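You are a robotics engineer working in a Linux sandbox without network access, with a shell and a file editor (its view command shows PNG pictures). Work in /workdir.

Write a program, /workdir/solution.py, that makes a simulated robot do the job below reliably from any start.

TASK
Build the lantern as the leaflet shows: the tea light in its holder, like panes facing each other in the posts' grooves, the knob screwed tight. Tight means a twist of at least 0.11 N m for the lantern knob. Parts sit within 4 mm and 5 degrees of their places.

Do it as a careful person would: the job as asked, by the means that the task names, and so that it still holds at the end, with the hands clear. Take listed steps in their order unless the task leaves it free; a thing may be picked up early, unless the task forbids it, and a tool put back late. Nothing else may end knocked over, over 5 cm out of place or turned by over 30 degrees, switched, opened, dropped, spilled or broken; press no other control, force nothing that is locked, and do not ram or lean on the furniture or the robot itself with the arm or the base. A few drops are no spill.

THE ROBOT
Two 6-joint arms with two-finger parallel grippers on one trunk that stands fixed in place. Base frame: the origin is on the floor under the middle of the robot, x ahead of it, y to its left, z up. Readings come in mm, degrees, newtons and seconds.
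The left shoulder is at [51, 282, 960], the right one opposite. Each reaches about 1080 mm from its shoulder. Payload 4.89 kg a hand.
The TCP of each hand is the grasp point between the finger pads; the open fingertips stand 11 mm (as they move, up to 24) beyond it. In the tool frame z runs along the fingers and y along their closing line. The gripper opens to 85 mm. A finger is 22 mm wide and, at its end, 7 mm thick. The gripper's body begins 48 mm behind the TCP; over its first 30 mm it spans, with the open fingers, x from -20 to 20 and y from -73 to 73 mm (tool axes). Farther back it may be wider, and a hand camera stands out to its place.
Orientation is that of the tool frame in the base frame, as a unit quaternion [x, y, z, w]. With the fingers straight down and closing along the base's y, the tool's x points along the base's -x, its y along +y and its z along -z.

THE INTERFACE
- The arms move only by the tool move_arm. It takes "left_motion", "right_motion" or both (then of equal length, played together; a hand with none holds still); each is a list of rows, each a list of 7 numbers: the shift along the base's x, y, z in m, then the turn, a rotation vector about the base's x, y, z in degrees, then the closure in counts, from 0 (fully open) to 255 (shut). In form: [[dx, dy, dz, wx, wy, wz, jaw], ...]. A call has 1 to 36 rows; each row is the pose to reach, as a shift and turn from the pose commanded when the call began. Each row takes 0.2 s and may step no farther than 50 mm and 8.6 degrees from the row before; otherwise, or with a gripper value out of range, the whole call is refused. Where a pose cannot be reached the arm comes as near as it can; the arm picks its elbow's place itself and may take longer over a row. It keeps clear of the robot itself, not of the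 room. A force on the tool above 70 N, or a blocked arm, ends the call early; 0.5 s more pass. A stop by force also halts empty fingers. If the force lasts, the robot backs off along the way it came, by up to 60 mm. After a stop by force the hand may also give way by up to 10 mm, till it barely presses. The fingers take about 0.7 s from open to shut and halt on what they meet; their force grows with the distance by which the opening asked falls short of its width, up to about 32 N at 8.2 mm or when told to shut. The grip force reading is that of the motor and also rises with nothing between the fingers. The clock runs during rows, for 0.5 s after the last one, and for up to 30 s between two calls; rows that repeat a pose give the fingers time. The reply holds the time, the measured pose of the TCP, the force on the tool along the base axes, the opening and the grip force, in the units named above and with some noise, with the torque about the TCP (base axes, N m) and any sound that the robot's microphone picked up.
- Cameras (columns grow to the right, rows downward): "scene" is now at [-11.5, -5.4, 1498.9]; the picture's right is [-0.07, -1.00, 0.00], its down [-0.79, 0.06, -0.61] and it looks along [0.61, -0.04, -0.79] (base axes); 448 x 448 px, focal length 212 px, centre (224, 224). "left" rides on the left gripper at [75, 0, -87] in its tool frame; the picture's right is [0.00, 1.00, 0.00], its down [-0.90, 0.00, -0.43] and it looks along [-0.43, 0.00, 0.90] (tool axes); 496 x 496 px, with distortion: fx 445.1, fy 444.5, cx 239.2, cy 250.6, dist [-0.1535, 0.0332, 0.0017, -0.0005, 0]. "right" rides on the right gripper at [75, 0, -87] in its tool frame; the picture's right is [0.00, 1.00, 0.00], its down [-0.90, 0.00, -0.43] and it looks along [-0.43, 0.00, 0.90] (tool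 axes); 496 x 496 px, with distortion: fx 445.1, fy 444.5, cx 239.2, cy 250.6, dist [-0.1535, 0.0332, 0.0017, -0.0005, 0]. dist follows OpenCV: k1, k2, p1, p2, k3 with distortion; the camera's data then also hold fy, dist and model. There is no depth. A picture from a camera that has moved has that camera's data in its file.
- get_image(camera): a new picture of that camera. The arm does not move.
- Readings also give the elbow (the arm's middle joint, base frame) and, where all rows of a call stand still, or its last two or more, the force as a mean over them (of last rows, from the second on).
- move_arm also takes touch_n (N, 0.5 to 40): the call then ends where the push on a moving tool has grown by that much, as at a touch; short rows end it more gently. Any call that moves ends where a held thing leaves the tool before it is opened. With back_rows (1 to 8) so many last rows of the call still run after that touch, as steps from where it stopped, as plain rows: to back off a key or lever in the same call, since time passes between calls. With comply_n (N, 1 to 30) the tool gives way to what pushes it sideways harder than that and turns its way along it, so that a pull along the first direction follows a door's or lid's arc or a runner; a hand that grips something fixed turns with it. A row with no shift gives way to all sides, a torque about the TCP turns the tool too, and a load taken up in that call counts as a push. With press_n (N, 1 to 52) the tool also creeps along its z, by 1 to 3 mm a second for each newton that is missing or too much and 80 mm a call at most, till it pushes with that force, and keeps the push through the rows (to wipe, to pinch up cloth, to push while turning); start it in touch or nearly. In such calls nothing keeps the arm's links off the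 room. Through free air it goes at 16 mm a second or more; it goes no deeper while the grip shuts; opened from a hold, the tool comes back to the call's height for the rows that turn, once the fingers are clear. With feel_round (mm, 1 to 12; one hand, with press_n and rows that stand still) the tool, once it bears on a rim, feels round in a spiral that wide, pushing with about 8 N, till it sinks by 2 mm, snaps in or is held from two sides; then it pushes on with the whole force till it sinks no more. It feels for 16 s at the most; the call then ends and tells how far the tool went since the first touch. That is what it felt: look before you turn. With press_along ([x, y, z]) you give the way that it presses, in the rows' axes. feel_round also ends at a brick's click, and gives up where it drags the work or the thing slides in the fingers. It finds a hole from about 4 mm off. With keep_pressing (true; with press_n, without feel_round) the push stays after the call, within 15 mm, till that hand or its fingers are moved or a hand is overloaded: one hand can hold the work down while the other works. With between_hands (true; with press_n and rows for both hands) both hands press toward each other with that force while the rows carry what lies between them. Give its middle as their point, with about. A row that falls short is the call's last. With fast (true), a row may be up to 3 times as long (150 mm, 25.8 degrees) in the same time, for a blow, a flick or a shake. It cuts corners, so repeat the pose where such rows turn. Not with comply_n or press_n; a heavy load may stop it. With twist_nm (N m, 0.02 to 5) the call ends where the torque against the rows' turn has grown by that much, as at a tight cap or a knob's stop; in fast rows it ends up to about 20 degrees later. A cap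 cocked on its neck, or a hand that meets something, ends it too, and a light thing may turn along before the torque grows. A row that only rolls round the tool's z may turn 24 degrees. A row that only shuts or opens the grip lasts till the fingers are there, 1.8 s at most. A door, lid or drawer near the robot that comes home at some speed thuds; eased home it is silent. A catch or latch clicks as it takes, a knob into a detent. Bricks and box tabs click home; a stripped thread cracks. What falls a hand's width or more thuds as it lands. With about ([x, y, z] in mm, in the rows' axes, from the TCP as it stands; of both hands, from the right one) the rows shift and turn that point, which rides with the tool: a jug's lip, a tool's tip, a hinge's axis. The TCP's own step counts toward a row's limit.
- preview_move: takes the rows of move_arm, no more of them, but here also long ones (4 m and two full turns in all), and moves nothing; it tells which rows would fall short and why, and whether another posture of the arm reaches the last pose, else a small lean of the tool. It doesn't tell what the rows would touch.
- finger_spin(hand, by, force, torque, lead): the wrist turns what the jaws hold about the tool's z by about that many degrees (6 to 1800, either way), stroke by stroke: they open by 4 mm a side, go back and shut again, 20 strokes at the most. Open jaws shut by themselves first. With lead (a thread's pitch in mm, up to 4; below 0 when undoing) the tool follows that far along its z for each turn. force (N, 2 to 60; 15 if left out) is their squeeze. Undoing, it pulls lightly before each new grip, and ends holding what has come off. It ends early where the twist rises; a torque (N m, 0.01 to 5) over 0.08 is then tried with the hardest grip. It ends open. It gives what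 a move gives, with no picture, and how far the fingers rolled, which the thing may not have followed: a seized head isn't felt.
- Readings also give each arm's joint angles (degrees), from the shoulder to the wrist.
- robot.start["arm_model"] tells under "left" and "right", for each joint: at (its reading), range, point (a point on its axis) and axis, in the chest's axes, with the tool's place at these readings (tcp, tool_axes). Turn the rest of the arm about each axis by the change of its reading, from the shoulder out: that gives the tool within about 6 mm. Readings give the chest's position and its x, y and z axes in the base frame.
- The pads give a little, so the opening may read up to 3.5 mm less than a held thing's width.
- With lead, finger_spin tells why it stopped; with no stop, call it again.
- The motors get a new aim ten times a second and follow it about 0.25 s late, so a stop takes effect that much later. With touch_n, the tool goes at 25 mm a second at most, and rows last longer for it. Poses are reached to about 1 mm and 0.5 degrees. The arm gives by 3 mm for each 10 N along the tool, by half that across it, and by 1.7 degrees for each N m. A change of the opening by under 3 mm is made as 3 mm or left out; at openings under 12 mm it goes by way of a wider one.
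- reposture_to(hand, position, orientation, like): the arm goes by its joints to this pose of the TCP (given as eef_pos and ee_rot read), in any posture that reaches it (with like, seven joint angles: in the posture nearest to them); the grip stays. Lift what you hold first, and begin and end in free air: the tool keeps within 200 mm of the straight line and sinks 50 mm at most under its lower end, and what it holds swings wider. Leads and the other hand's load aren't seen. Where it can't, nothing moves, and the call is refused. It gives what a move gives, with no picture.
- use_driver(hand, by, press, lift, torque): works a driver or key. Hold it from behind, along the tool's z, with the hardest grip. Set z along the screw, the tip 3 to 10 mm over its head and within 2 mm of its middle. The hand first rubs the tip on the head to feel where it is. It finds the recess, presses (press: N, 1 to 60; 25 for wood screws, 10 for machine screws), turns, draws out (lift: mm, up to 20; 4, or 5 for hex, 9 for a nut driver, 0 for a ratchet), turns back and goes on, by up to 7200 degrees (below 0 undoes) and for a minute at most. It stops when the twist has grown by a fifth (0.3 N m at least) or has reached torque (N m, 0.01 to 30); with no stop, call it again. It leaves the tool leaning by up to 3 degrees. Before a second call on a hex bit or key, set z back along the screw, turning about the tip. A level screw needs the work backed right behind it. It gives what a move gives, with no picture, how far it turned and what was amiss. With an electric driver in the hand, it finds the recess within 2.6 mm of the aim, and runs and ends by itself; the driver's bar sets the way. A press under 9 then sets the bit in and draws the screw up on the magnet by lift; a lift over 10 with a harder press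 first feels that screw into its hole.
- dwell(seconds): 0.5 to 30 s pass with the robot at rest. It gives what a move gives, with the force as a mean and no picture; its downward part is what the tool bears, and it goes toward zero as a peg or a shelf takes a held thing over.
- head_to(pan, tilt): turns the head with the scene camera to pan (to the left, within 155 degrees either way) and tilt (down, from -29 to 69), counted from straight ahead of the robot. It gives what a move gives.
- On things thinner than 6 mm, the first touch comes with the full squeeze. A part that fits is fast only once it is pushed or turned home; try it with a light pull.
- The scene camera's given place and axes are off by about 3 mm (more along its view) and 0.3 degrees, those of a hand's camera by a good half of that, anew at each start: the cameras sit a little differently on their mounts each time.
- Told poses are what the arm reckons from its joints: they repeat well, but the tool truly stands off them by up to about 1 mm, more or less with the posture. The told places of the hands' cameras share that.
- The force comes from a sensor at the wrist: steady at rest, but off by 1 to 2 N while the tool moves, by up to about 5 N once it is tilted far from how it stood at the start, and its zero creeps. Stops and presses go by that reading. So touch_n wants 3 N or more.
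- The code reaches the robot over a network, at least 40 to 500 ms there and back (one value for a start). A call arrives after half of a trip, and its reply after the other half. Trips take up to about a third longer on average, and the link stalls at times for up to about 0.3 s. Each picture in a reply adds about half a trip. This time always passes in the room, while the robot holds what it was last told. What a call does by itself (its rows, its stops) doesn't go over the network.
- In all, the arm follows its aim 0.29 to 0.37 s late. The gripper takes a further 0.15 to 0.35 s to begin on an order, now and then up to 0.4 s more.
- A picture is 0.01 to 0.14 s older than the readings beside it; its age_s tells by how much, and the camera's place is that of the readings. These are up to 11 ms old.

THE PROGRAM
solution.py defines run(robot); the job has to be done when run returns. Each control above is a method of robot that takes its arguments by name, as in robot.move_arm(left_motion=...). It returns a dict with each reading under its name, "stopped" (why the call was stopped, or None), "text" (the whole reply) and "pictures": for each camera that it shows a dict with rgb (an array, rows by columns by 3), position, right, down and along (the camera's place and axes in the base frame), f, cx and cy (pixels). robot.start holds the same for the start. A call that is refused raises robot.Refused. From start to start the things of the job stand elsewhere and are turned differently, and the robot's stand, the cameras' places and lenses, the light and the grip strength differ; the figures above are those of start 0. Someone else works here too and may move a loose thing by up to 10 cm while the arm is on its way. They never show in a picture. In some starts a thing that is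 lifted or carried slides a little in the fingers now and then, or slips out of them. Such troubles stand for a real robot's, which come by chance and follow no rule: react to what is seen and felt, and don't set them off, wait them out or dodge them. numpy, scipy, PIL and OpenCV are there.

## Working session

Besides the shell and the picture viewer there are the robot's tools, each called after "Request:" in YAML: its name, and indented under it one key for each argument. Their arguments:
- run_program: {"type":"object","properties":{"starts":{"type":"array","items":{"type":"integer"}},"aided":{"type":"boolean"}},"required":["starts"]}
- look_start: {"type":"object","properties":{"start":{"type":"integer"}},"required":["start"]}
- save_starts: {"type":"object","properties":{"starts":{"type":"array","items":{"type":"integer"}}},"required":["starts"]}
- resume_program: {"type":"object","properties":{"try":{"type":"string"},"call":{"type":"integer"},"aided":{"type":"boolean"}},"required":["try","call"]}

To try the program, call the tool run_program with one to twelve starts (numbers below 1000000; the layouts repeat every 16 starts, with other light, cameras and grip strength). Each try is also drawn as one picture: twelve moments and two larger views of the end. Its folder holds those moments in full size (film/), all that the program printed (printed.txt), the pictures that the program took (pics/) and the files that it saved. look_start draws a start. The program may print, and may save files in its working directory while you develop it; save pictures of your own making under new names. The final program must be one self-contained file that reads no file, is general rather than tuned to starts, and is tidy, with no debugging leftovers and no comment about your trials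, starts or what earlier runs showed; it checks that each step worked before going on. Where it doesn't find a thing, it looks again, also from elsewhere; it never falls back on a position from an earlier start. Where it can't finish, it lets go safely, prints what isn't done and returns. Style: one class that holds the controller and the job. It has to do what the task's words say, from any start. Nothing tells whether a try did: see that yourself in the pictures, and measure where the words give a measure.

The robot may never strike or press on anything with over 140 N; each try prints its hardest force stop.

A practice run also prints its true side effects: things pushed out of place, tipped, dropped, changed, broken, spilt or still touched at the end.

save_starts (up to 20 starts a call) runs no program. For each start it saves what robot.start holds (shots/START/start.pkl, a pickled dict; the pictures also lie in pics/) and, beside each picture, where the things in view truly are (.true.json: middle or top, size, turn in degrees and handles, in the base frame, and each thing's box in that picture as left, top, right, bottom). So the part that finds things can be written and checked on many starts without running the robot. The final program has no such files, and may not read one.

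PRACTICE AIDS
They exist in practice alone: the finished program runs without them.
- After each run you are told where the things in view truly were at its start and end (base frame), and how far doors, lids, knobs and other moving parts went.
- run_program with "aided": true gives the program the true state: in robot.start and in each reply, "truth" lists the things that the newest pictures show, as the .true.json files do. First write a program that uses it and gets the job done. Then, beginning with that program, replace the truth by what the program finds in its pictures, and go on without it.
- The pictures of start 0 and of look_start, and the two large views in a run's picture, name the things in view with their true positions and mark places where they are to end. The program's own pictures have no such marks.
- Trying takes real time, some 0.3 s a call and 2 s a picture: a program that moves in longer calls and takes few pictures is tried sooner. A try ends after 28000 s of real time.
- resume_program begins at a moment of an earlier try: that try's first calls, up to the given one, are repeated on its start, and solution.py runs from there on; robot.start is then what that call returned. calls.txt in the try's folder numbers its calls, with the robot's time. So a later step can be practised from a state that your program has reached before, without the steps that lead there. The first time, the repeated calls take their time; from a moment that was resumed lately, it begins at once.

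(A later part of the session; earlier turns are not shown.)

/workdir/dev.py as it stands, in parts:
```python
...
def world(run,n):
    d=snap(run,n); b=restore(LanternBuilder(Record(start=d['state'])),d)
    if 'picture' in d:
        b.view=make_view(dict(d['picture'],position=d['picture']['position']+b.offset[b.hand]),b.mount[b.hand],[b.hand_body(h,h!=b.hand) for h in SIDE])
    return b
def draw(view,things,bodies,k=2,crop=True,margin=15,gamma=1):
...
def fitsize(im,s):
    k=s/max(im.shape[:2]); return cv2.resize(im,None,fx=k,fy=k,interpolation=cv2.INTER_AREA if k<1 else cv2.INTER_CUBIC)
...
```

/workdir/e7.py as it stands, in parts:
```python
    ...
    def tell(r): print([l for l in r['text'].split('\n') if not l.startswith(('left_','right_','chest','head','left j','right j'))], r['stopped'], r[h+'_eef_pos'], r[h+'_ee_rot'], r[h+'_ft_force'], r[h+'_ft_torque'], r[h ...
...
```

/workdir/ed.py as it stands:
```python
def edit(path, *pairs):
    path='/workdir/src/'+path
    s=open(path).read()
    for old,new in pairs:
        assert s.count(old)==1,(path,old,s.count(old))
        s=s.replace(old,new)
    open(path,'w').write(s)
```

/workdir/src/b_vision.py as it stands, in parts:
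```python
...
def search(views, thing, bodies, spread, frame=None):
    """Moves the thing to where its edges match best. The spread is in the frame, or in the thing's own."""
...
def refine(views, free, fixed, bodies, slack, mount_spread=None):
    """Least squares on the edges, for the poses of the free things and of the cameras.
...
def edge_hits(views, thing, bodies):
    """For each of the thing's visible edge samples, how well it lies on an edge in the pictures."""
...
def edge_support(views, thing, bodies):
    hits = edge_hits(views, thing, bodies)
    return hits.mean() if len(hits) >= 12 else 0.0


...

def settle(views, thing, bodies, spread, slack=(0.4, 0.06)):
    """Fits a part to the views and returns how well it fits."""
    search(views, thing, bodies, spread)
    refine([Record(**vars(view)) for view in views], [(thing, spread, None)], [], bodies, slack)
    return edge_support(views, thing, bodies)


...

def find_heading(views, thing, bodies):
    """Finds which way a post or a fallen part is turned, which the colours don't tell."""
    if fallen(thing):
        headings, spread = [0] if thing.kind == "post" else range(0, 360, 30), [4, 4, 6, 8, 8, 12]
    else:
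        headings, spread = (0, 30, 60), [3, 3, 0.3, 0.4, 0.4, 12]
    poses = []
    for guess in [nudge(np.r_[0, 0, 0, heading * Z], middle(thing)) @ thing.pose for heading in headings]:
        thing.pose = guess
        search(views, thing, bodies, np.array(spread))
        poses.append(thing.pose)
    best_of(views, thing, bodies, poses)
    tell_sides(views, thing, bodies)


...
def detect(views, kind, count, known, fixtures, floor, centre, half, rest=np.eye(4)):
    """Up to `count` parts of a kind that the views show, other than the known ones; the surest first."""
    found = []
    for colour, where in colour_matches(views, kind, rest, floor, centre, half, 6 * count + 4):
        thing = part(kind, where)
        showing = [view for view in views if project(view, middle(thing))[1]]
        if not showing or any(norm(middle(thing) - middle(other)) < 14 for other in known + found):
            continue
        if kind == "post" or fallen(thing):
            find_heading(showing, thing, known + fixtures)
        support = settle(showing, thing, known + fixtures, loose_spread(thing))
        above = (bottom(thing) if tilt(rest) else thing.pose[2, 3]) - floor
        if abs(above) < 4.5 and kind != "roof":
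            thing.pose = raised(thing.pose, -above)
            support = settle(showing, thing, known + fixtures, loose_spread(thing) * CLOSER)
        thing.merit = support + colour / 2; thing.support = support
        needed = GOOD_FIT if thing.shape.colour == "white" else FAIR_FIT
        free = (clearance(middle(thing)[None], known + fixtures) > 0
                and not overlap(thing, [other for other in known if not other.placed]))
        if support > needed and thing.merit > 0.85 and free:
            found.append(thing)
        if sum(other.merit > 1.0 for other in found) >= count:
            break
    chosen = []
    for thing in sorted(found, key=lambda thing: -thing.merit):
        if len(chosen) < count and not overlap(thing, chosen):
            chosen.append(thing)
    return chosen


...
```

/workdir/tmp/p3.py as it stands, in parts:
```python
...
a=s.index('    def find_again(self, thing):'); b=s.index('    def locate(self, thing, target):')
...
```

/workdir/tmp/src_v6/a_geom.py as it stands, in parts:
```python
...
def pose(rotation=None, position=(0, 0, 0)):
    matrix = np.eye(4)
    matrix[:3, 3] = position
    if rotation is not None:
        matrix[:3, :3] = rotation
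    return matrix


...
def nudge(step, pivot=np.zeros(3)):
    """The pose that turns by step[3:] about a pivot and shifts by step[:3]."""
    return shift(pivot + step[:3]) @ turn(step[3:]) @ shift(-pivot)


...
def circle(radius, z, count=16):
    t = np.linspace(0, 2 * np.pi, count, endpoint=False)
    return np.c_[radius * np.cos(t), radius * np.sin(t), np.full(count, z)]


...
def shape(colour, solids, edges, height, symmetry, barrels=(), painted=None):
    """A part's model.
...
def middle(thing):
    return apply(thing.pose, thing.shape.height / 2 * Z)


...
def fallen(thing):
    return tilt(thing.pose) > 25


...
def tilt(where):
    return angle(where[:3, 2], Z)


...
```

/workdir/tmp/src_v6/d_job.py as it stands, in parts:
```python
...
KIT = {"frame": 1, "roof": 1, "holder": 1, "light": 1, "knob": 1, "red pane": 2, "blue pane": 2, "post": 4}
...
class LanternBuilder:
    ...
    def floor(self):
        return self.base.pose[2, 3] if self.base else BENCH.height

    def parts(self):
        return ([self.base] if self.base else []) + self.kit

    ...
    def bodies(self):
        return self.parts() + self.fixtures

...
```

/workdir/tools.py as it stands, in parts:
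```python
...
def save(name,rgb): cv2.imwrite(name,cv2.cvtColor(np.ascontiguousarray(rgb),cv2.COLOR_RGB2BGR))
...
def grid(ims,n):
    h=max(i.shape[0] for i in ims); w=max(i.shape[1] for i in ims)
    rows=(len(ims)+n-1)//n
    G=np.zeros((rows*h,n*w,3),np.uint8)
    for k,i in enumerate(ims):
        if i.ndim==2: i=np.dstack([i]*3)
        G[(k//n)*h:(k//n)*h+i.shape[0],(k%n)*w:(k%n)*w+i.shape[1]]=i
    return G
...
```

```bash
cd /workdir; sed -n 1,330p src/d_job.py
```

```text
# ---------------------------------------------------------------- the job

KIT = {"frame": 1, "roof": 1, "holder": 1, "light": 1, "knob": 1, "red pane": 2, "blue pane": 2, "post": 4}
BENCH = Record(centre=np.array([750.0, -100.0]), height=770.0)
FREE_DEPTH = 245.0
TWIST = 0.18
FIRM_SPREAD = np.array([0.8, 0.5, 0.5, 0.3, 1.2, 0.4])
SLID_SPREAD = np.array([5, 0.7, 7, 0.5, 6, 0.5])
GRIP_GUESSES = ([(0, FIRM_SPREAD)] + [(slide, SLID_SPREAD) for slide in (0, 9, 16)]
                + [(0, SLID_SPREAD * (2.5, 1, 2.5, 1, 2.5, 1))])
BUILT_SPREAD = np.array([0.6, 0.6, 0.2, 0.2, 0.2, 1.0])
SEATED_SPREAD = np.array([1.5, 1.5, 1.5, 0.6, 0.6, 2.0])
CLOSE_SLACK = (0.12, 0.02)


class LanternBuilder:
    """One hand works at a time; the other is parked, or watches from the side while a part is set in."""

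    def __init__(self, robot):
        self.robot = robot
        self.state = robot.start
        self.mount = {hand: np.eye(4) for hand in SIDE}
        self.offset = {hand: np.zeros(3) for hand in SIDE}
        self.aim = {hand: self.told(hand) for hand in SIDE}
        self.jaw = dict.fromkeys(SIDE, 0)
        self.hand = "right"
        self.base = None
        self.kit, self.fixtures = [], []
        self.held, self.grip = None, None
        self.surveyed = False

    # ------------------------------------------------------------ what is known

    def told(self, hand):
        return pose(Rotation.from_quat(self.state[f"{hand}_ee_rot"]).as_matrix(), self.state[f"{hand}_eef_pos"])

    def tool(self):
        """The working hand's pose, corrected by what its camera last saw of the base."""
        return shift(self.offset[self.hand]) @ self.told(self.hand)

    def commanded(self):
        return shift(self.offset[self.hand]) @ self.aim[self.hand]

    def gap(self):
        return self.state[f"{self.hand}_finger_gap"]

    def holding(self):
        if self.held is None:
            return False
        width = STYLES[self.held.kind].width
        return max(1.0, width - 3.5) < self.gap() < width + 2

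    def hand_body(self, hand, whole=True):
        model = gripper(round(self.state[f"{hand}_finger_gap"]))
        return body(model.solids if whole else model.fingers, shift(self.offset[hand]) @ self.told(hand))

    def floor(self):
        return self.base.pose[2, 3] if self.base else BENCH.height

    def parts(self):
        return ([self.base] if self.base else []) + self.kit

    def the(self, kind):
        return next(thing for thing in self.kit if thing.kind == kind)

    def some(self, name, placed):
        """The parts with that word in their kind that are already built in, or that are still loose."""
        return [thing for thing in self.kit if name in thing.kind and thing.placed == placed]

    def bodies(self):
        return self.parts() + self.fixtures

    def obstacles(self, moving=None):
        """What the hand must keep off: other parts, the bench, and what stands behind the board."""
        floor, (x, y) = self.floor(), self.base.pose[:2, 3] if self.base else BENCH.centre
        back = max([FREE_DEPTH] + [thing.pose[0, 3] + 30 - x for thing in self.kit])
        top = min(0.0, bottom(moving) - floor) if moving else 0.0
        room = [box(600, 900, -100, top if self.surveyed else POST + 15),
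                solid(rectangle(100, 900, -20, back + 95), rectangle(100, 900, 280, back + 180))]
        return [other for other in self.bodies() if other is not moving] + [body(room, shift((x, y, floor)))]

    # ------------------------------------------------------------ moving

    def track_held(self):
        if self.held:
            self.held.pose = self.tool() @ self.grip

    def call(self, control, **arguments):
        """Runs one of the robot's controls and takes in its readings."""
        try:
            reply = control(**arguments)
        except self.robot.Refused as refusal:
            raise RuntimeError(f"the robot refused a call ({refusal})") from refusal
        self.state = {**self.state, **reply}
        self.track_held()
        return reply

    def follow(self, path, **options):
        """Moves the working hand through the poses. Returns why it was stopped, if it was."""
        hand = self.hand
        path = [shift(-self.offset[hand]) @ tool for tool in path]
        for first in range(0, len(path), 22):
            aim, stretch = self.aim[hand], path[first:first + 22]
            rows = [[*(tool[:3, 3] - aim[:3, 3]) / 1000, *turn_between(aim, tool), self.jaw[hand]]
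                    for tool in stretch]
            reply = self.call(self.robot.move_arm, **{f"{hand}_motion": np.array(rows).tolist()}, **options)
            self.aim[hand] = self.told(hand) if reply["stopped"] else stretch[-1]
            if "left the tool" in (reply["stopped"] or ""):
                raise RuntimeError("a part slipped out of the fingers")
            if reply["stopped"]:
                return reply["stopped"]
        return None

    def move(self, *corners, step=40.0):
        """Moves through free air by way of the corners."""
        corners = [self.commanded(), *corners]
        path = [drawn_in(self.hand, tool) for a, b in zip(corners, corners[1:])
                for tool in glide(self.hand, a, b, step)]
        stopped = self.follow(path)
        if stopped or norm(self.tool()[:3, 3] - path[-1][:3, 3]) > 8:
            raise RuntimeError(f"the {self.hand} hand did not get through")

    def lift(self, height, step=8.0):
        self.move(raised(self.commanded(), height), step=step)

    def sink(self, way, force, step):
        """Goes slowly down, and tells whether something was touched on the way."""
        start = self.commanded()
        return self.follow(glide(self.hand, start, raised(start, -way), step), touch_n=force) is not None

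    def travel(self, goal):
        points = gripper_skin(round(self.gap()))
        if self.held:
            points = np.vstack([points, apply(self.grip, self.held.shape.skin)])
        obstacles = self.obstacles(self.held) + [self.hand_body(OTHER[self.hand])]
        corners = plan_route(self.hand, self.commanded(), goal, points, obstacles, self.floor() + 80)
        if corners is None:
            raise RuntimeError(f"there is no free way for the {self.hand} hand")
        self.move(*corners[1:])

    def set_gap(self, gap):
        jaw = round(np.interp(gap, [0, 11.2, 35.2, 60.5, 85], [255, 220, 150, 75, 0]))
        if jaw != self.jaw[self.hand]:
            self.jaw[self.hand] = jaw
            self.follow([self.commanded()])

    @contextmanager
    def other_hand(self):
        """Lets the idle hand stand in as the working one."""
        hand, held = self.hand, self.held
        self.hand, self.held = OTHER[hand], None
        try:
            yield
        finally:
            self.hand, self.held = hand, held

    def use(self, hand):
        """Makes a hand the working one, and parks the other out of its way."""
        self.hand = hand
        with self.other_hand():
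            park = shift((430, 430 * SIDE[self.hand], 1100)) @ DOWN
            if norm(self.tool()[:3, 3] - park[:3, 3]) > 10:
                self.travel(park)
            self.set_gap(85)

    # ------------------------------------------------------------ looking

    def look(self):
        picture = self.call(self.robot.get_image, camera=self.hand)["pictures"][self.hand]
        picture = dict(picture, position=picture["position"] + self.offset[self.hand])
        return make_view(picture, self.mount[self.hand], [self.hand_body(hand, hand != self.hand) for hand in SIDE])

    def look_at(self, target, distances, cost=lambda tool: 0):
        """Takes a picture of a point from the free place that costs least."""
        wish = pointing(0, -10)

        def total(tool):
            return cost(tool) + strain(self.hand, [tool]) + norm(turn_between(wish, tool)) / 10

        for tool in sorted(vantages(target, distances), key=total):
            if reachable(self.hand, tool) and hand_clearance(tool, [85], self.obstacles()) > 12:
                self.travel(tool)
                self.set_gap(85)
                return self.look()
        raise RuntimeError("there is no place to look from")

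    def watch(self, thing):
        """Brings the idle hand's camera to where it sees a part and the base from the side."""
        busy = body([drum(135, -400, 30)], self.commanded())
        with self.other_hand():
            for tool in side_vantages(self.hand, (middle(thing) + middle(self.base)) / 2):
                if reachable(self.hand, tool) and hand_clearance(tool, [85], self.obstacles() + [busy]) > 15:
                    self.travel(tool)
                    break

    def look_twice(self, near):
        """Pictures from both hands, set right by the base and by what is built on it.

        They also tell how far the working hand, near a point, is off its told place.
        """
        with self.other_hand():
            side = self.look()
        own = self.look()
        told = own.camera
        built = [thing for kind in ("post", "frame", "roof") for thing in self.some(kind, True)]
        register(side, [self.base] + built, self.bodies(), [1, 1, 1, 0.05, 0.05, 0.1])
        refine([own, side], [(thing, BUILT_SPREAD, None) for thing in built], [self.base], self.bodies(), (0.6, 0.05))
        self.offset[self.hand] += apply(own.camera @ inverse(told), near) - near
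        self.track_held()
        for view in (own, side):
            view.told = view.camera @ inverse(view.mount)
        return [own, side]

    # ------------------------------------------------------------ finding the parts

    def find_base(self):
        views = []
        for x, y in ((0, 0), (80, -150), (-80, 150), (0, -300), (80, 100)):
            views.append(self.look_at(np.r_[BENCH.centre + (x, y), BENCH.height], [460]))
            found = detect(views, "base", 1, [], [], BENCH.height, BENCH.centre, (250, 350))
            if found and found[0].merit > 1.1:
                self.base = found[0]
                self.base.pose = min(alike(self.base.pose, 90), key=lambda where: -where[0, 0])
                self.fixtures = [body([box(77, 40, 0, 22), box(40, 77, 0, 22)], self.base.pose)]
                return
        raise RuntimeError("the base was not found")

    def calibrate(self):
        """Looks at the base from all round, to learn how the camera sits on the working hand."""
        views, tools = [], []

        def sameness(tool):
            return -min([norm(turn_between(tool, other)) for other in tools] + [65])

        for distance in (300, 260, 330, 260, 300, 260):
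            views.append(self.look_at(apply(self.base.pose, BASE_TOP * Z), [distance, distance + 50], sameness))
            tools.append(self.tool())
        seen = part("base", self.base.pose)
        search(views[:1], seen, [], np.array([4, 4, 3, 0.3, 0.3, 1]))
        for view in views[1:]:
            register(view, [seen], [], [3, 3, 3, 0.1, 0.1, 0.4])
        for _ in range(2):
            self.mount[self.hand] = self.mount[self.hand] @ refine(
                views, [(seen, [5, 5, 5, 0.3, 0.3, 1], None)], [], [], (0.2, 0.03), (2, 0.25))
            for view in views:
                view.mount = self.mount[self.hand]
        if edge_support(views, seen, []) < FAIR_FIT:
            raise RuntimeError(f"the {self.hand} camera could not be calibrated")
        return seen

    def missing(self):
        counts = {kind: count - sum(thing.kind == kind for thing in self.kit) for kind, count in KIT.items()}
        return {kind: count for kind, count in counts.items() if count}

    def take_stock(self, views):
        for kind, count in self.missing().items():
            self.kit += detect(views, kind, count, self.parts(), self.fixtures, self.floor(),
                               self.base.pose[:2, 3] + (40, 0), (260, 480))

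    def survey(self):
        """Calibrates both cameras and finds the parts of the kit."""
        self.use("left")
        self.use("right")
        self.find_base()
        views = []
        for hand, spots in (("right", ((50, 0), (50, -170), (50, -330), (170, -230))),
                            ("left", ((50, 130), (50, 290)))):
            self.use(hand)
            seen = self.calibrate()
            if hand == "right":
                self.base.pose = seen.pose
            self.offset[hand] += middle(self.base) - middle(seen)
            views += [self.look_at(self.base.pose[:3, 3] + (*spot, 0), [430]) for spot in spots]
        self.take_stock(views)
        for spot in itertools.product((110, -30), (250, 0, -280), (0,)):
            if self.missing():
                self.use("left" if spot[1] > 0 else "right")
                views.append(self.look_at(self.base.pose[:3, 3] + spot, [380]))
                self.take_stock(views)
        if self.missing():
            raise RuntimeError(f"not found: {', '.join(self.missing())}")
        for thing in self.kit:
            if rack_depth(thing):
                settle(views, thing, self.bodies() + racks(self.kit, self.floor()), loose_spread(thing) * CLOSER)
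            thing.home = stance(thing)
        self.fixtures += racks(self.kit, self.floor())
        self.surveyed = True

    def sight(self, thing, share):
        """Looks at a loose part once more, and follows it if it is still about where it was."""
        seen = part(thing.kind, thing.pose)
        others = [other for other in self.bodies() if other is not thing]
        spread = loose_spread(thing) * (share, share, 0.1 * share, 1, 1, share)
        if settle([self.look()], seen, others, spread, CLOSE_SLACK) < FAIR_FIT:
            raise RuntimeError(f"the {thing.kind} is not where it was")
        thing.pose = seen.pose

    def ledges(self, thing):
        """The heights of the base and of what is built on it, if a part may have dropped onto them."""
        if thing.pose[2, 3] < self.floor() + 10 or norm(thing.pose[:2, 3] - self.base.pose[:2, 3]) > 160:
            return []
        tops = [apply(other.pose, other.shape.height * Z)[2] for other in [self.base] + self.some("", True)]
        return sorted({tops[0], max(tops)})

    def look_past(self, spot, lost):
        """Takes a picture of a spot from where the parts, other than a lost one, hide little of it."""
        others = [other for other in self.parts() if other is not lost]

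        def cost(tool):
            eye = (tool @ CAMERA)[:3, 3]
            return 3 * hidden(eye, spot + circle(50, 0, 8), others).sum() + norm(eye - spot) / 10

        return self.look_at(spot, [380, 500], cost)

    def finds(self, views, thing, places):
        """The poses of a lost part, resting in any way at one of the places, that at least two views bear out."""
        others = [other for other in self.parts() if other is not thing]
        for rest, place in itertools.product(resting_poses(thing.kind), places):
            for match in detect(views, thing.kind, 1, others, self.fixtures, *place, rest):
                witnesses = sum(edge_support([view], match, others + self.fixtures) > FAIR_FIT for view in views)
                if witnesses >= 2 and match.pose[0, 3] < self.base.pose[0, 3] + FREE_DEPTH + 40:
                    yield match.pose

    def find_again(self, thing):
        """Looks for a part that is no longer where it was, first nearby and then all round."""
        self.use(self.hand)
        ledges, last = self.ledges(thing), np.r_[thing.pose[:2, 3], self.floor()]
        perches = [(z, self.base.pose[:2, 3], (66, 66)) for z in ledges]
        if rack_depth(thing):
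            perches.append((self.floor() + rack_depth(thing), thing.home[:2, 3], (40, 40)))
```

```bash
cd /workdir; sed -n 330,640p src/d_job.py; cat tmp/q31.py; cat r.sh mk.sh
```

```text
            perches.append((self.floor() + rack_depth(thing), thing.home[:2, 3], (40, 40)))
        rise = (ledges[-1] - self.floor()) / 2 if ledges else 0
        views = [self.look_past(last + rise * Z, thing)]
        for spot in last + np.vstack([(-40, 70, rise), (40, -70, rise), circle(160, 0, 8) @ turn(90 * Z)[:3, :3]]):
            views = views[-2:] + [self.look_past(spot, thing)]
            found = list(self.finds(views, thing, [(self.floor(), spot[:2], (200, 200))] + perches))
            if found:
                best_of(views, thing, self.bodies(), found)
                if thing.kind == "post" and fallen(thing):
                    thing.pose = min(thing.pose, end_for_end(thing),
                                     key=lambda where: norm(where[:3, 3] - thing.home[:3, 3]))
                return
        raise RuntimeError(f"the {thing.kind} is lost")

    def locate(self, thing, target):
        """Finds a part that was let go: at the target if it was over it, or else on the bench."""
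        if norm(thing.pose[:2, 3] - target[:2, 3]) < 10:
            views = self.look_twice(middle(thing))
            spread = SEATED_SPREAD if target[2, 3] > self.floor() + 3 else loose_spread(thing)
            for guess in (thing.pose, target):
                thing.pose = guess
                if settle(views, thing, self.bodies(), spread, CLOSE_SLACK) > FAIR_FIT:
                    tell_sides(views, thing, self.bodies())
                    return
        self.find_again(thing)

    # ------------------------------------------------------------ carrying a part

    def take(self, thing, plan):
        """Takes hold of a part and lifts it."""
        opening = STYLES[thing.kind].opening
        self.use(plan.hand)
        self.set_gap(opening)
        tips = apply(stance(thing) @ plan.grasp, gripper_skin(opening))[:, 2].min()
        above = apply(thing.pose, thing.shape.skin)[:, 2].max() - tips + 8
        for height, share in ((above + 50, 1.0), (above, 0.5)):
            self.travel(drawn_in(self.hand, raised(stance(thing) @ plan.grasp, height)))
            self.sight(thing, share)
        if thing.pose[2, 3] < self.floor() + 3 and not fallen(thing) and not sits(thing, thing.home):
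            thing.home = stance(thing)
        self.move(raised(stance(thing) @ plan.grasp, above))
        if self.sink(above, 5, step=3.0):
            raise RuntimeError(f"the fingers met something on their way to the {thing.kind}")
        self.sight(thing, 0.3)
        self.set_gap(0)
        error = inverse(self.tool()) @ thing.pose @ plan.grasp
        self.held, self.grip = thing, shift(error[:3, 3] * (1, 0, 1)) @ inverse(plan.grasp)
        if not self.holding():
            raise RuntimeError(f"the fingers missed the {thing.kind}")
        self.lift(35)

    def check_grip(self):
        """Measures how the held part lies in the fingers, for it may have slid."""
        thing = self.held
        views = self.look_twice(thing.pose[:3, 3])
        tool = self.tool()
        pads, best = tool @ shift(8 * Z), None
        for slide, spread in GRIP_GUESSES:
            thing.pose = raised(tool @ self.grip, -slide)
            search(views, thing, self.bodies(), spread, pads)
            refine([Record(**vars(view)) for view in views], [(thing, FIRM_SPREAD, pads)], [], self.bodies(),
                   CLOSE_SLACK)
            fit = Record(support=edge_support(views, thing, self.bodies()), grip=inverse(tool) @ thing.pose)
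            if best is None or fit.support > best.support + 0.03:
                best = fit
            if best.support > 0.93:
                break
        if best.support < GOOD_FIT or not self.holding():
            raise RuntimeError(f"the {thing.kind} is not well in the fingers")
        self.grip = best.grip
        self.track_held()
        return best.support

    def hover(self, wanted):
        """Brings the held part to a pose as exactly as the arm can."""
        goal = wanted @ inverse(self.grip)
        for _ in range(4):
            self.move(raised(goal, 3), goal, step=15.0)
            miss = wanted[:3, 3] - self.held.pose[:3, 3]
            if norm(miss[:2]) < 0.5:
                break
            goal = shift(0.6 * miss) @ goal
        if norm(miss[:2]) > 1.5:
            raise RuntimeError(f"the {self.hand} hand does not reach the place")

    def lower(self, target, depth):
        """Lowers the held part, slowly at the mouth and at the seat, till it bears."""
        for height, step in ((depth - 7, 1.0), (10, 4.0), (-7, 1.0)):
            way = self.held.pose[2, 3] - target[2, 3] - height
            if way > 0.5 and self.sink(way, 4 + step / 2, step):
                break

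    def insert(self, target, depth):
        """Sets the held part into its place, trying round about it if it catches on the rim."""
        self.use(self.hand)
        self.travel(drawn_in(self.hand, raised(target, depth + 28) @ inverse(self.grip)))
        self.watch(self.held)
        self.check_grip()
        self.move(raised(target, depth + 12) @ inverse(self.grip), step=15.0)
        self.check_grip()
        for miss in np.vstack([np.zeros((2, 3)), circle(0.9, 0, 4), circle(1.8, 0, 6)]):
            self.hover(shift(miss) @ raised(target, depth + 4))
            self.lower(target, depth)
            self.check_grip()
            height = self.held.pose[2, 3] - target[2, 3]
            if height < np.clip(depth / 2, 2, 3):
                return
            self.lift(depth + 6 - height)
        raise RuntimeError(f"the {self.held.kind} would not go in")

    def set_back(self):
        """Returns a part that is still held to where it stood, or else sets it on what is below it."""
        with suppress(RuntimeError):
            if self.holding() and hand_clearance(self.held.home @ inverse(self.grip), [self.gap()],
                                                 self.obstacles(self.held)) > -2:
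                self.lift(20)
                self.insert(self.held.home, rack_depth(self.held))
                return
        with suppress(RuntimeError):
            if self.holding():
                self.sink(self.held.pose[2, 3] - self.floor() + 15, 5, step=3.0)

    def carry(self, thing, plan):
        """Takes a part to the plan's target, lets go, and finds out where it then is."""
        try:
            self.take(thing, plan)
            self.insert(plan.target, plan.depth)
        except RuntimeError as trouble:
            print(f"Starting on the {thing.kind} again: {trouble}.")
            self.set_back()
        self.held = None
        self.set_gap(STYLES[thing.kind].opening)
        self.lift(50, step=15.0)
        self.locate(thing, plan.target)

    # ------------------------------------------------------------ choosing the ways

    def slots(self, thing):
        """The places where such a part can stand: where it or its like stood."""
        return [other.home for other in self.kit if other.shape.height == thing.shape.height]

    def easiest_way(self, thing, targets, slots):
        """The cost of the easiest way to the targets and its first leg: straight there, or to one of the slots."""
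        obstacles, depth = self.obstacles(thing), STYLES[thing.kind].depth
        direct = plan_transfer(thing, targets, obstacles, depth)
        cost = direct.cost if direct else 1000
        ways = [Record(cost=cost, plan=direct, awkward=cost > 90)]
        for stop in stopovers(thing, slots) if cost > 60 else []:
            clear = [other for other in obstacles if norm(other.pose[:3, 3] - stop[0][:3, 3]) > 5]
            first = plan_transfer(thing, stop, clear, rack_depth(thing))
            second = first and plan_transfer(part(thing.kind, first.target), targets, clear, depth)
            if second:
                ways.append(Record(cost=20 + first.cost + second.cost, plan=first, awkward=True))
        return min(ways, key=lambda way: way.cost)

    def bring(self, thing, targets):
        """Brings a part to one of the targets. After a mishap it begins anew from where the part is."""
        for _ in range(7):
            free = [slot for slot in self.slots(thing)
                    if all(norm(other.pose[:3, 3] - slot[:3, 3]) > 10 for other in self.kit)]
            way = self.easiest_way(thing, targets, free)
            if way.plan:
                self.carry(thing, way.plan)
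            elif thing.kind == "post" and fallen(thing):
                thing.pose = end_for_end(thing)
            else:
                raise RuntimeError(f"the {thing.kind} is out of reach")
            if any(sits(thing, target) for target in targets):
                return
        raise RuntimeError(f"the {thing.kind} could not be set in")

    def fit(self, thing, targets):
        self.bring(thing, targets)
        thing.placed = True

    def assign(self, things, places, allowed=lambda order: True):
        """Pairs parts with places (each a list of poses) so that the hands have the easiest work.

        The far side comes first. Awkward parts wait till others have left their slots free.
        """
        ways = [[self.easiest_way(thing, targets, self.slots(thing)) for targets in places] for thing in things]
        orders = filter(allowed, itertools.permutations(range(len(places))))
        order = min(orders, key=lambda order: sum(row[k].cost for row, k in zip(ways, order)))
        turns = sorted(range(len(things)), key=lambda n: (ways[n][order[n]].awkward, -places[order[n]][0][0, 3]))
        return [(things[n], order[n]) for n in turns]

    # ------------------------------------------------------------ the leaflet's steps

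    def set_holder(self):
        self.fit(self.the("holder"), alike(raised(self.base.pose, BASE_TOP), 0))

    def set_light(self):
        self.fit(self.the("light"), alike(raised(self.base.pose, BASE_TOP + HOLDER_FLOOR), 0))

    def bring_knob_near(self):
        """Moves the knob to where another part stood, if the built lantern would bar the way to it."""
        knob, style = self.the("knob"), STYLES["knob"]
        roof = part("roof", raised(self.base.pose, SOCKET_FLOOR + POST - POCKET + FRAME - PLUG))
        obstacles = self.obstacles(knob) + [roof, body([box(66, 66, 0, SOCKET_FLOOR + POST)], self.base.pose)]
        targets = alike(raised(roof.pose, CAP_TOP + THREAD), 0)

        def cost(where):
            plan = plan_transfer(part("knob", where), targets, obstacles, style.depth)
            return plan.cost if plan else 1000

        spot = min((thing.home for thing in self.some("", True)), key=cost)
        if cost(knob.pose) > cost(spot) + 25:
            self.bring(knob, alike(spot, 0))

    def set_posts(self):
        self.bring_knob_near()
        places = [[self.base.pose @ shift(socket + SOCKET_FLOOR * Z) @ turn(90 * k * Z)]
                  for k, socket in enumerate(SOCKETS)]
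        for post, k in self.assign(self.some("post", False), places):
            self.fit(post, places[k])

    def post_tops(self):
        """The tops of the placed posts, in the order of the sockets."""
        tops = [apply(post.pose, POST * Z) for post in self.some("post", True)]
        return np.array([min(tops, key=lambda top: norm(top - socket)) for socket in apply(self.base.pose, SOCKETS)])

    def pane_place(self, side):
        a, b = self.post_tops()[[side, (side + 1) % 4]]
        yaw = np.degrees(np.arctan2(b[1] - a[1], b[0] - a[0]))
        return alike(shift(np.r_[(a + b)[:2] / 2, self.floor() + BASE_TOP]) @ turn(yaw * Z), 180)

    def set_panes(self):
        panes = sorted(self.some("pane", False), key=lambda pane: pane.kind)
        places = [self.pane_place(side) for side in range(4)]
        for pane, side in self.assign(panes, places, lambda order: (order[0] - order[1]) % 2 == 0):
            self.fit(pane, self.pane_place(side))

    def set_frame(self):
        centre = np.r_[self.post_tops().mean(0)[:2], self.floor() + SOCKET_FLOOR + POST - POCKET]
        self.fit(self.the("frame"), alike(pose(self.base.pose[:3, :3], centre), 90))

    def set_roof(self):
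        self.fit(self.the("roof"), alike(raised(upright(self.the("frame").pose), FRAME - PLUG), 90))

    def set_knob(self):
        self.fit(self.the("knob"), alike(raised(upright(self.the("roof").pose), CAP_TOP + THREAD), 0))

    def knob_height(self):
        """How far the knob stands above its seat on the roof."""
        knob = self.the("knob")
        views = self.look_twice(middle(knob))
        if settle(views, knob, self.bodies(), np.array([1, 1, 1.5, 0.3, 0.3, 1e-3]), CLOSE_SLACK) < FAIR_FIT:
            raise RuntimeError("the knob is not seen on its stud")
        return (inverse(self.the("roof").pose) @ knob.pose)[2, 3] - CAP_TOP

    def spin(self, degrees):
        """Turns the knob with the fingers. Tells whether the twist rose to that of a tight knob."""
        reply = self.call(self.robot.finger_spin, hand=self.hand, by=degrees, force=15, torque=TWIST,
                          lead=PITCH * float(np.sign(degrees)))
        self.aim[self.hand] = self.told(self.hand)
        self.jaw[self.hand] = None
        self.set_gap(STYLES["knob"].opening)
        return "torque asked for" in (reply["stopped"] or "")

    def tighten_knob(self):
        """Screws the knob down till it is on its seat and has twice running resisted the full twist."""
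        knob, roof = self.the("knob"), self.the("roof")
        plan = plan_transfer(knob, [stance(knob)], self.obstacles(knob), 0, lean=0)
        if plan is None:
            raise RuntimeError("the knob is out of reach")
        self.use(plan.hand)
        self.set_gap(STYLES["knob"].opening)
        self.travel(drawn_in(self.hand, raised(stance(knob) @ plan.grasp, 45)))
        self.watch(knob)
        self.knob_height()
        stops, square = 0, roof.pose
        for _ in range(12):
            self.move(stance(knob) @ plan.grasp, step=9.0)
            resisted = self.spin(540)
            seated = self.knob_height() < 1.5
            if resisted and not seated:
                self.spin(-300)
            stops = stops + 1 if resisted and seated else 0
            if stops == 2:
                break
        self.lift(60, step=15.0)
        if stops < 2:
            raise RuntimeError("the knob did not come tight")
        self.knob_height()
        if not sits(roof, square):
            raise RuntimeError("the roof has turned with the knob")

    def build(self):
        steps = [("finding the parts", self.survey), ("the holder", self.set_holder),
                 ("the tea light", self.set_light), ("the posts", self.set_posts), ("the panes", self.set_panes),
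                 ("the top frame", self.set_frame), ("the roof", self.set_roof), ("the knob", self.set_knob),
                 ("tightening the knob", self.tighten_knob)]
        try:
            while steps:
                steps[0][1]()
                steps.pop(0)
            print("The lantern is built.")
        except RuntimeError as trouble:
            print(f"Stopped, as {trouble}. Not done: {', '.join(name for name, _ in steps)}.")
        for hand in (OTHER[self.hand], self.hand):
            with suppress(RuntimeError):
                self.use(hand)
from dev import *
import re, json, sys
from multiprocessing import Pool
NAMES={'tea light holder':'holder','battery tea light':'light','lantern post':'post','berry pane':'red pane','blue flower pane':'blue pane','lantern top frame':'frame','lantern roof':'roof','lantern knob':'knob'}
def truth(start):
    out=[]
    for f in glob.glob(f'/workdir/shots/{start%16}/pics/*scene.true.json'):
        d=json.load(open(f)); d=d if isinstance(d,list) else d['things']
        out+=[(NAMES[t['name']],np.array(t['centre'])) for t in d if t['name'] in NAMES]
    return out
runs=[]
for f in sorted(glob.glob('runs/02[3-9]*/v019.pkl')+glob.glob('runs/030*/v019.pkl')):
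    run=f.split('/')[1]
    if snap(run,13)['hand']=='left' and snap(run,11)['hand']=='right' and snap(run,12)['hand']=='left': runs.append(run)
runs=list({r.split('_')[1]:r for r in runs}.values())
def go(run):
    b=world(run,19); views=[world(run,n).view for n in (8,9,10,11,18,19)]; tr=truth(int(run.split('start')[1]))
    rows=[]; t0=time.time(); b.take_stock(views); dt=time.time()-t0
    for t in b.kit:
        err=min([norm(middle(t)[:2]-m[:2]) for k,m in tr if k==t.kind] or [-1]); rows.append((t.kind,t.support,t.merit,err,run))
    false=[]
    for kind in KIT:
        for t in detect(views,kind,1,b.parts(),b.fixtures,b.floor(),b.base.pose[:2,3]+(40,0),(260,480)): false.append((run,kind,round(t.support,2),round(t.merit,2),middle(t).round()))
    return rows,b.missing(),false,run,dt
if __name__=='__main__':
    runs=runs[::int(sys.argv[1])] if sys.argv[1].isdigit() else sys.argv[1:]
    with Pool(2) as P: res=P.map(go,runs)
    rows=[r for x in res for r in x[0]]
    print(len(runs),'runs; time',np.mean([x[4] for x in res]).round(1),'missing',[(x[3],x[1]) for x in res if x[1]])
    for kind in KIT:
        r=[x for x in rows if x[0]==kind]; s=sorted(r,key=lambda x:x[1])[:3]; e=max(r,key=lambda x:x[3])
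        print(f'{kind:10} support median {np.median([x[1] for x in r]):.2f} lowest',[(round(x[1],2),x[4][-3:]) for x in s],'min merit %.2f'%min(x[2] for x in r),'err med %.1f max %.1f'%(np.median([x[3] for x in r]),e[3]),e[4])
    f=[f for x in res for f in x[2]]; print('spare false finds',len(f),sorted(f,key=lambda x:-x[3])[:6])
#!/bin/bash
cd /workdir; PYTHONPATH=/workdir:$PYTHONPATH python3 "$@"
#!/bin/bash
cat src/a_geom.py <(echo; echo) src/b_vision.py src/c_plan.py src/d_job.py src/z_dev.py $1 > solution.py
python3 -c "import ast;ast.parse(open('solution.py').read())" && python3 -c "import solution"
```

```bash
cd /workdir; cp -r src tmp/src_v7; cat > tmp/e_1.py <<'EOF'
from ed import edit
edit('b_vision.py',
('''def settle(views, thing, bodies, spread, slack=(0.4, 0.06)):
    """Fits a part to the views and returns how well it fits."""
    search(views, thing, bodies, spread)
    refine([Record(**vars(view)) for view in views], [(thing, spread, None)], [], bodies, slack)
    return edge_support(views, thing, bodies)
''','''def settle(views, thing, bodies, spread, slack=(0.8, 0.08)):
    """Fits a part to the views, whose cameras may be off by the slack, and returns how well it fits."""
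    search(views, thing, bodies, spread)
    views = [Record(**vars(view)) for view in views]
    refine(views, [(thing, spread, None)], [], bodies, slack)
    return edge_support(views, thing, bodies)
'''),
('''def find_heading(views, thing, bodies):
    """Finds which way a post or a fallen part is turned, which the colours don't tell."""
    if fallen(thing):
        headings, spread = [0] if thing.kind == "post" else range(0, 360, 30), [4, 4, 6, 8, 8, 12]
    else:
        headings, spread = (0, 30, 60), [3, 3, 0.3, 0.4, 0.4, 12]
    poses = []
    for guess in [nudge(np.r_[0, 0, 0, heading * Z], middle(thing)) @ thing.pose for heading in headings]:
''','''def find_attitude(views, thing, bodies):
    """Finds what the colours don't tell: which way a post or a fallen part is turned, or how the roof slants."""
    if fallen(thing):
        turns, spread = np.outer([0] if thing.kind == "post" else range(0, 360, 30), Z), [4, 4, 6, 8, 8, 12]
    elif thing.kind == "post":
        turns, spread = np.outer((0, 30, 60), Z), [3, 3, 0.3, 0.4, 0.4, 12]
    else:
        turns, spread = np.vstack([np.zeros(3), circle(10, 0, 6)]), [7, 7, 5, 5, 5, 5]
    poses = []
    for guess in [nudge(np.r_[0, 0, 0, vector], middle(thing)) @ thing.pose for vector in turns]:
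'''),
('''        if kind == "post" or fallen(thing):
            find_heading(showing''','''        if kind in ("post", "roof") or fallen(thing):
            find_attitude(showing'''))
EOF
./r.sh tmp/e_1.py; grep -n "find_heading" -r src tmp/q2*.py tmp/q3*.py dev.py; time ./r.sh tmp/q31.py 030_start22 030_start25 028_start166 028_start173 030_start20 030_start17
```

```text
6 runs; time 30.6 missing []
frame      support median 0.96 lowest [(np.float64(0.92), '173'), (np.float64(0.92), 't25'), (np.float64(0.95), 't20')] min merit 1.35 err med 1.9 max 2.9 030_start20
roof       support median 0.85 lowest [(np.float64(0.8), 't25'), (np.float64(0.84), '166'), (np.float64(0.84), '173')] min merit 1.23 err med 1.6 max 2.9 030_start25
holder     support median 0.83 lowest [(np.float64(0.78), 't20'), (np.float64(0.82), 't22'), (np.float64(0.82), '173')] min merit 1.14 err med 1.4 max 2.9 030_start20
light      support median 0.87 lowest [(np.float64(0.8), '173'), (np.float64(0.86), 't25'), (np.float64(0.86), '166')] min merit 1.16 err med 1.6 max 3.2 030_start20
knob       support median 0.94 lowest [(np.float64(0.89), 't25'), (np.float64(0.89), '173'), (np.float64(0.93), 't20')] min merit 1.23 err med 1.7 max 3.0 030_start22
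red pane   support median 0.83 lowest [(np.float64(0.63), 't17'), (np.float64(0.76), '173'), (np.float64(0.78), 't22')] min merit 0.89 err med 2.0 max 3.8 030_start22
blue pane  support median 0.83 lowest [(np.float64(0.78), '166'), (np.float64(0.78), 't17'), (np.float64(0.79), 't25')] min merit 1.01 err med 1.3 max 4.1 030_start20
post       support median 0.88 lowest [(np.float64(0.78), 't17'), (np.float64(0.79), 't20'), (np.float64(0.81), 't25')] min merit 0.99 err med 1.4 max 2.8 030_start25
spare false finds 2 [('028_start166', 'roof', np.float64(0.68), np.float64(0.87), array([1055.,  -33.,  802.])), ('030_start22', 'roof', np.float64(0.66), np.float64(0.85), array([1054.,  -33.,  805.]))]
real	3m27.657s
user	6m39.578s
sys	0m1.099s
```

```bash
cd /workdir; cat > tmp/q32.py <<'EOF'
from dev import *
import sys
run,kind=sys.argv[1],sys.argv[2]
b=world(run,19); views=[world(run,n).view for n in (8,9,10,11,18,19)]
for k,c in KIT.items():
    if k==kind: break
    b.kit+=detect(views,k,c,b.parts(),b.fixtures,b.floor(),b.base.pose[:2,3]+(40,0),(260,480))
print('base',b.base.pose[:3,3].round())
found=detect(views,kind,3,b.parts(),b.fixtures,b.floor(),b.base.pose[:2,3]+(40,0),(260,480))
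for t in found: print(middle(t).round(1),round(tilt(t.pose),1),round(t.support,2),round(t.merit,2),[round(edge_support([v],t,b.bodies()),2) for v in views])
import inspect; print(inspect.signature(draw),inspect.signature(sheet),inspect.signature(show))
import pickle; pickle.dump([t.pose for t in found],open('tmp/found.pkl','wb'))
EOF
./r.sh tmp/q32.py 028_start171 "red pane" & ./r.sh tmp/q32.py 030_start17 "red pane"; wait; cat dev.py | head -80
```

```text
base [ 731. -100.  769.]
[769.1 235.2 821.8] 0.6 0.85 1.08 [0.0, 0.0, 0.0, 0.0, np.float64(0.69), np.float64(0.92)]
[1028.2  245.7  821.7] 1.7 0.92 1.06 [0.0, 0.0, 0.0, 0.0, np.float64(0.92), np.float64(0.24)]
[829.9  99.6 821.7] 2.0 0.76 1.05 [np.float64(0.54), 0.0, 0.0, 0.0, np.float64(0.77), np.float64(0.81)]
(view, things, bodies, k=2, crop=True, margin=15, gamma=1) (run, ns, size=280, cols=4, marks=False, out='tmp/a.png') (T)
base [ 831. -199.  768.]
[865.1 135.5 820.9] 3.7 0.85 1.12 [0.0, 0.0, 0.0, 0.0, np.float64(0.78), np.float64(0.81)]
[928.5   0.6 821. ] 0.8 0.63 0.89 [np.float64(0.47), 0.0, 0.0, 0.0, np.float64(0.65), np.float64(0.69)]
(view, things, bodies, k=2, crop=True, margin=15, gamma=1) (run, ns, size=280, cols=4, marks=False, out='tmp/a.png') (T)
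from tools import *
import time, glob
for f in ('a_geom','b_vision','c_plan','d_job','z_dev'): exec(compile(open(f'/workdir/src/{f}.py').read(),f,'exec'))
def rundir(run): return sorted(glob.glob(f'/workdir/runs/{run}*'))[-1]
def hands_of(r,own):
    out=[]
    for h in ('left','right'):
        t,R=toolpose(r,h); g=gripper(round(r[h+'_finger_gap']))
        out.append(Record(pose=pose(R,t),solids=g.fingers if h==own else g.solids))
    return out
def xview(run,n,own,mount=np.eye(4)):
    p,r,_=xp(run,n); return make_view(p,mount,hands_of(r,own))
def snap(run,n): return pickle.load(open(f'{rundir(run)}/'+(f'v{n:03d}.pkl' if isinstance(n,int) else n+'.pkl'),'rb'))
def world(run,n):
    d=snap(run,n); b=restore(LanternBuilder(Record(start=d['state'])),d)
    if 'picture' in d:
        b.view=make_view(dict(d['picture'],position=d['picture']['position']+b.offset[b.hand]),b.mount[b.hand],[b.hand_body(h,h!=b.hand) for h in SIDE])
    return b
def draw(view,things,bodies,k=2,crop=True,margin=15,gamma=1):
    im=up((255*(view.image/255)**gamma).astype(np.uint8),k); allp=[]
    for t in things:
        f=edges_in_view(view,t,bodies,3)
        if not f: continue
        m,w=nearest_edges(f,1.0); px=project(view,f.points)[0]; allp.append(px)
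        for (u,v),a,b in zip(px,m,w):
            cv2.circle(im,(int(((u+.5)*k-.5)*16),int(((v+.5)*k-.5)*16)),12,(0,255,0) if abs(a)<1.2 and b>.2 else (255,0,255),-1,cv2.LINE_AA,4)
    if crop and allp:
        a=np.vstack(allp); lo=np.maximum(a.min(0)-margin,0).astype(int)*k; hi=(a.max(0)+margin).astype(int)*k
        im=im[lo[1]:hi[1],lo[0]:hi[0]]
    return np.ascontiguousarray(im[::-1,::-1])
def fitsize(im,s):
    k=s/max(im.shape[:2]); return cv2.resize(im,None,fx=k,fy=k,interpolation=cv2.INTER_AREA if k<1 else cv2.INTER_CUBIC)
def show(T): return np.r_[T[:3,3],Rotation.from_matrix(T[:3,:3]).as_euler('xyz',degrees=True)].round(2)
def sheet(run,ns,size=280,cols=4,marks=False,out='tmp/a.png'):
    ims=[]
    for n in ns:
        b=world(run,n)
        im=fitsize(draw(b.view,b.parts() if marks else [],b.bodies(),k=2,crop=False),size)
        cv2.putText(im,str(n),(3,14),0,.5,(255,255,0),1); ims.append(im)
    save(out,grid(ims,cols))
from scipy.optimize import minimize
def fitdims(views,make,x0,T,bodies=()):
    def cost(x):
        t=Record(shape=Record(edges=np.vstack(make(x)[0]),barrels=make(x)[1]),solids=T.solids,pose=T.pose)
        s=[]
        for v in views:
            f=edges_in_view(v,t,list(bodies),1)
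            if f: s.append(np.sqrt(f.contrast[:,2]))
        return -np.concatenate(s).mean()
    x0=np.array(x0,float)
    r=minimize(cost,x0,method='Nelder-Mead',options=dict(initial_simplex=np.vstack([x0,x0+np.eye(len(x0))*.5]),xatol=.02,fatol=1e-3))
    return r.x.round(2),round(r.fun,2)
def wrap(d): return (d+180)%360-180
```

```bash
cd /workdir; cat > tmp/q33.py <<'EOF'
from dev import *
ims=[]
for run in ('028_start171','030_start17'):
    kind='red pane'
    b=world(run,19); views=[world(run,n).view for n in (8,9,10,11,18,19)]
    for k,c in KIT.items():
        if k==kind: break
        b.kit+=detect(views,k,c,b.parts(),b.fixtures,b.floor(),b.base.pose[:2,3]+(40,0),(260,480))
    found=detect(views,kind,3,b.parts(),b.fixtures,b.floor(),b.base.pose[:2,3]+(40,0),(260,480))
    for v in views[4:]: ims.append(fitsize(draw(v,found,b.bodies(),k=2,crop=False),620))
save('tmp/a.png',grid(ims,2))
EOF
./r.sh tmp/q33.py
```

```text
(no output)
```

View /workdir/tmp/a.png

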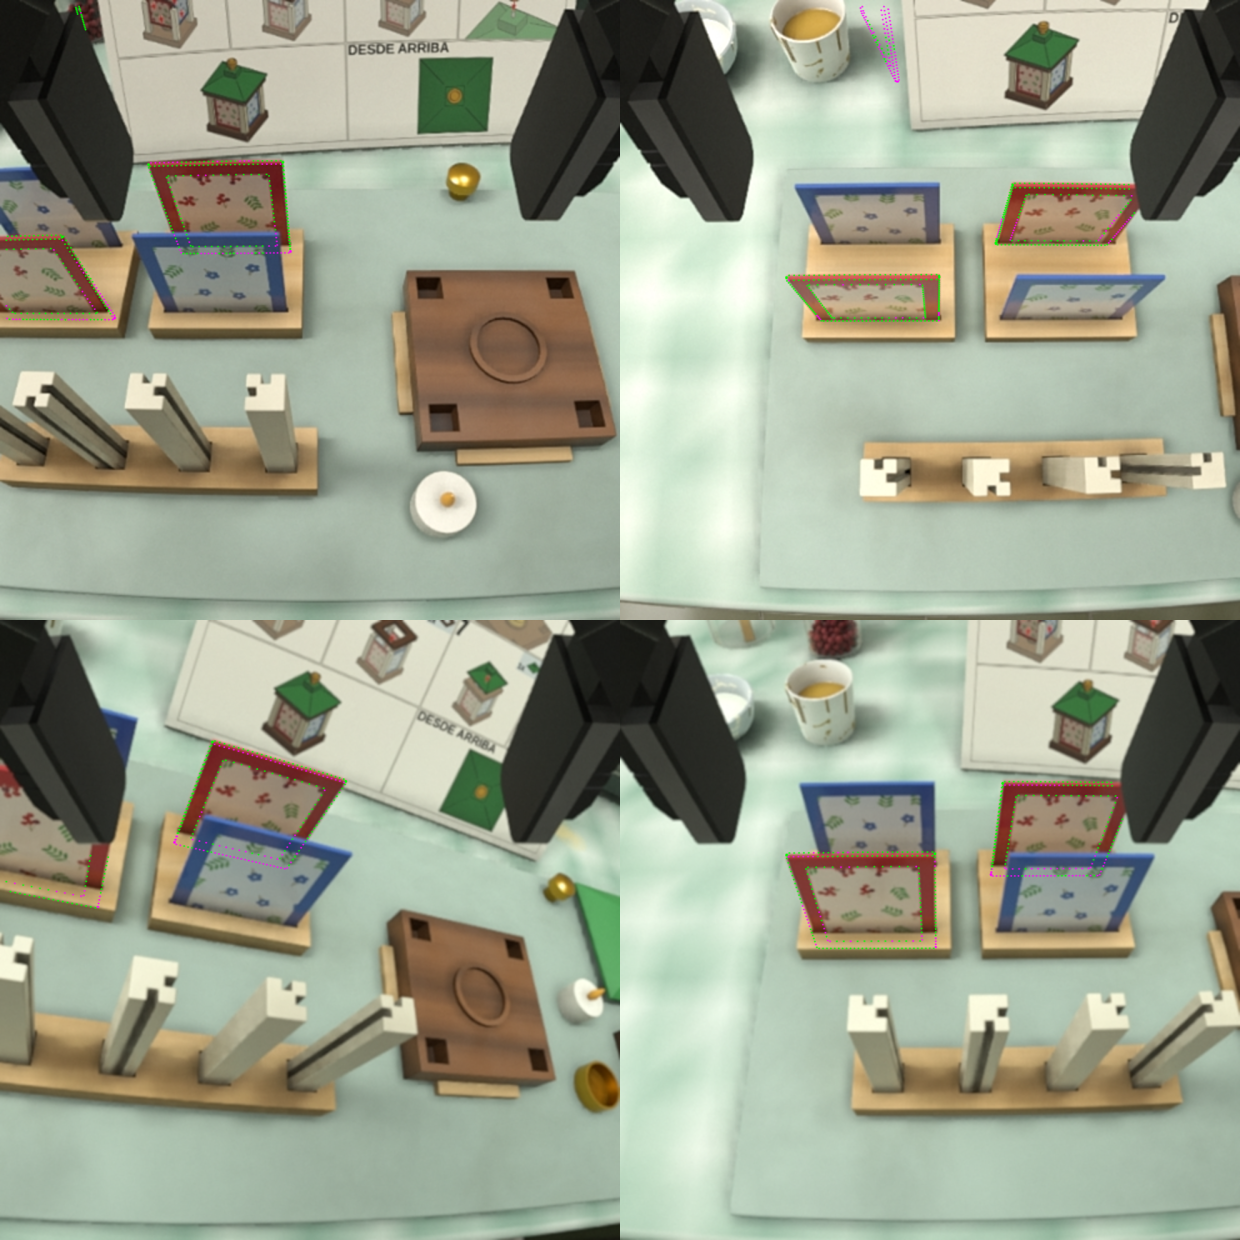

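```bash
cd /workdir; cat > tmp/e_2.py <<'EOF'
from ed import edit
edit('b_vision.py',
('''        if support > needed and thing.merit > 0.85 and free:
''','''        in_sight = len(edge_hits(showing, thing, known + fixtures)) / len(thing.shape.edges); thing.in_sight = in_sight
        if support > needed and thing.merit > 0.85 and free and in_sight > 0.25:
'''))
EOF
./r.sh tmp/e_2.py
sed -i 's/rows.append((t.kind,t.support,t.merit,err,run))/rows.append((t.kind,t.support,t.merit,err,run,t.in_sight))/; s/e\[3\]),e\[4\])$/e[3]),e[4],"min sight %.2f"%min(x[5] for x in r))/; s/round(t.merit,2),middle(t).round())/round(t.merit,2),middle(t).round(),round(t.in_sight,2))/; s/(round(x\[1\],2),/(round(float(x[1]),2),/' tmp/q31.py
time ./r.sh tmp/q31.py 1 > tmp/q31.out 2>&1
```

```text
Still running in the background as job /tmp/bash_jobs.1000/d3f921cf27b5 (pid 11473).
```

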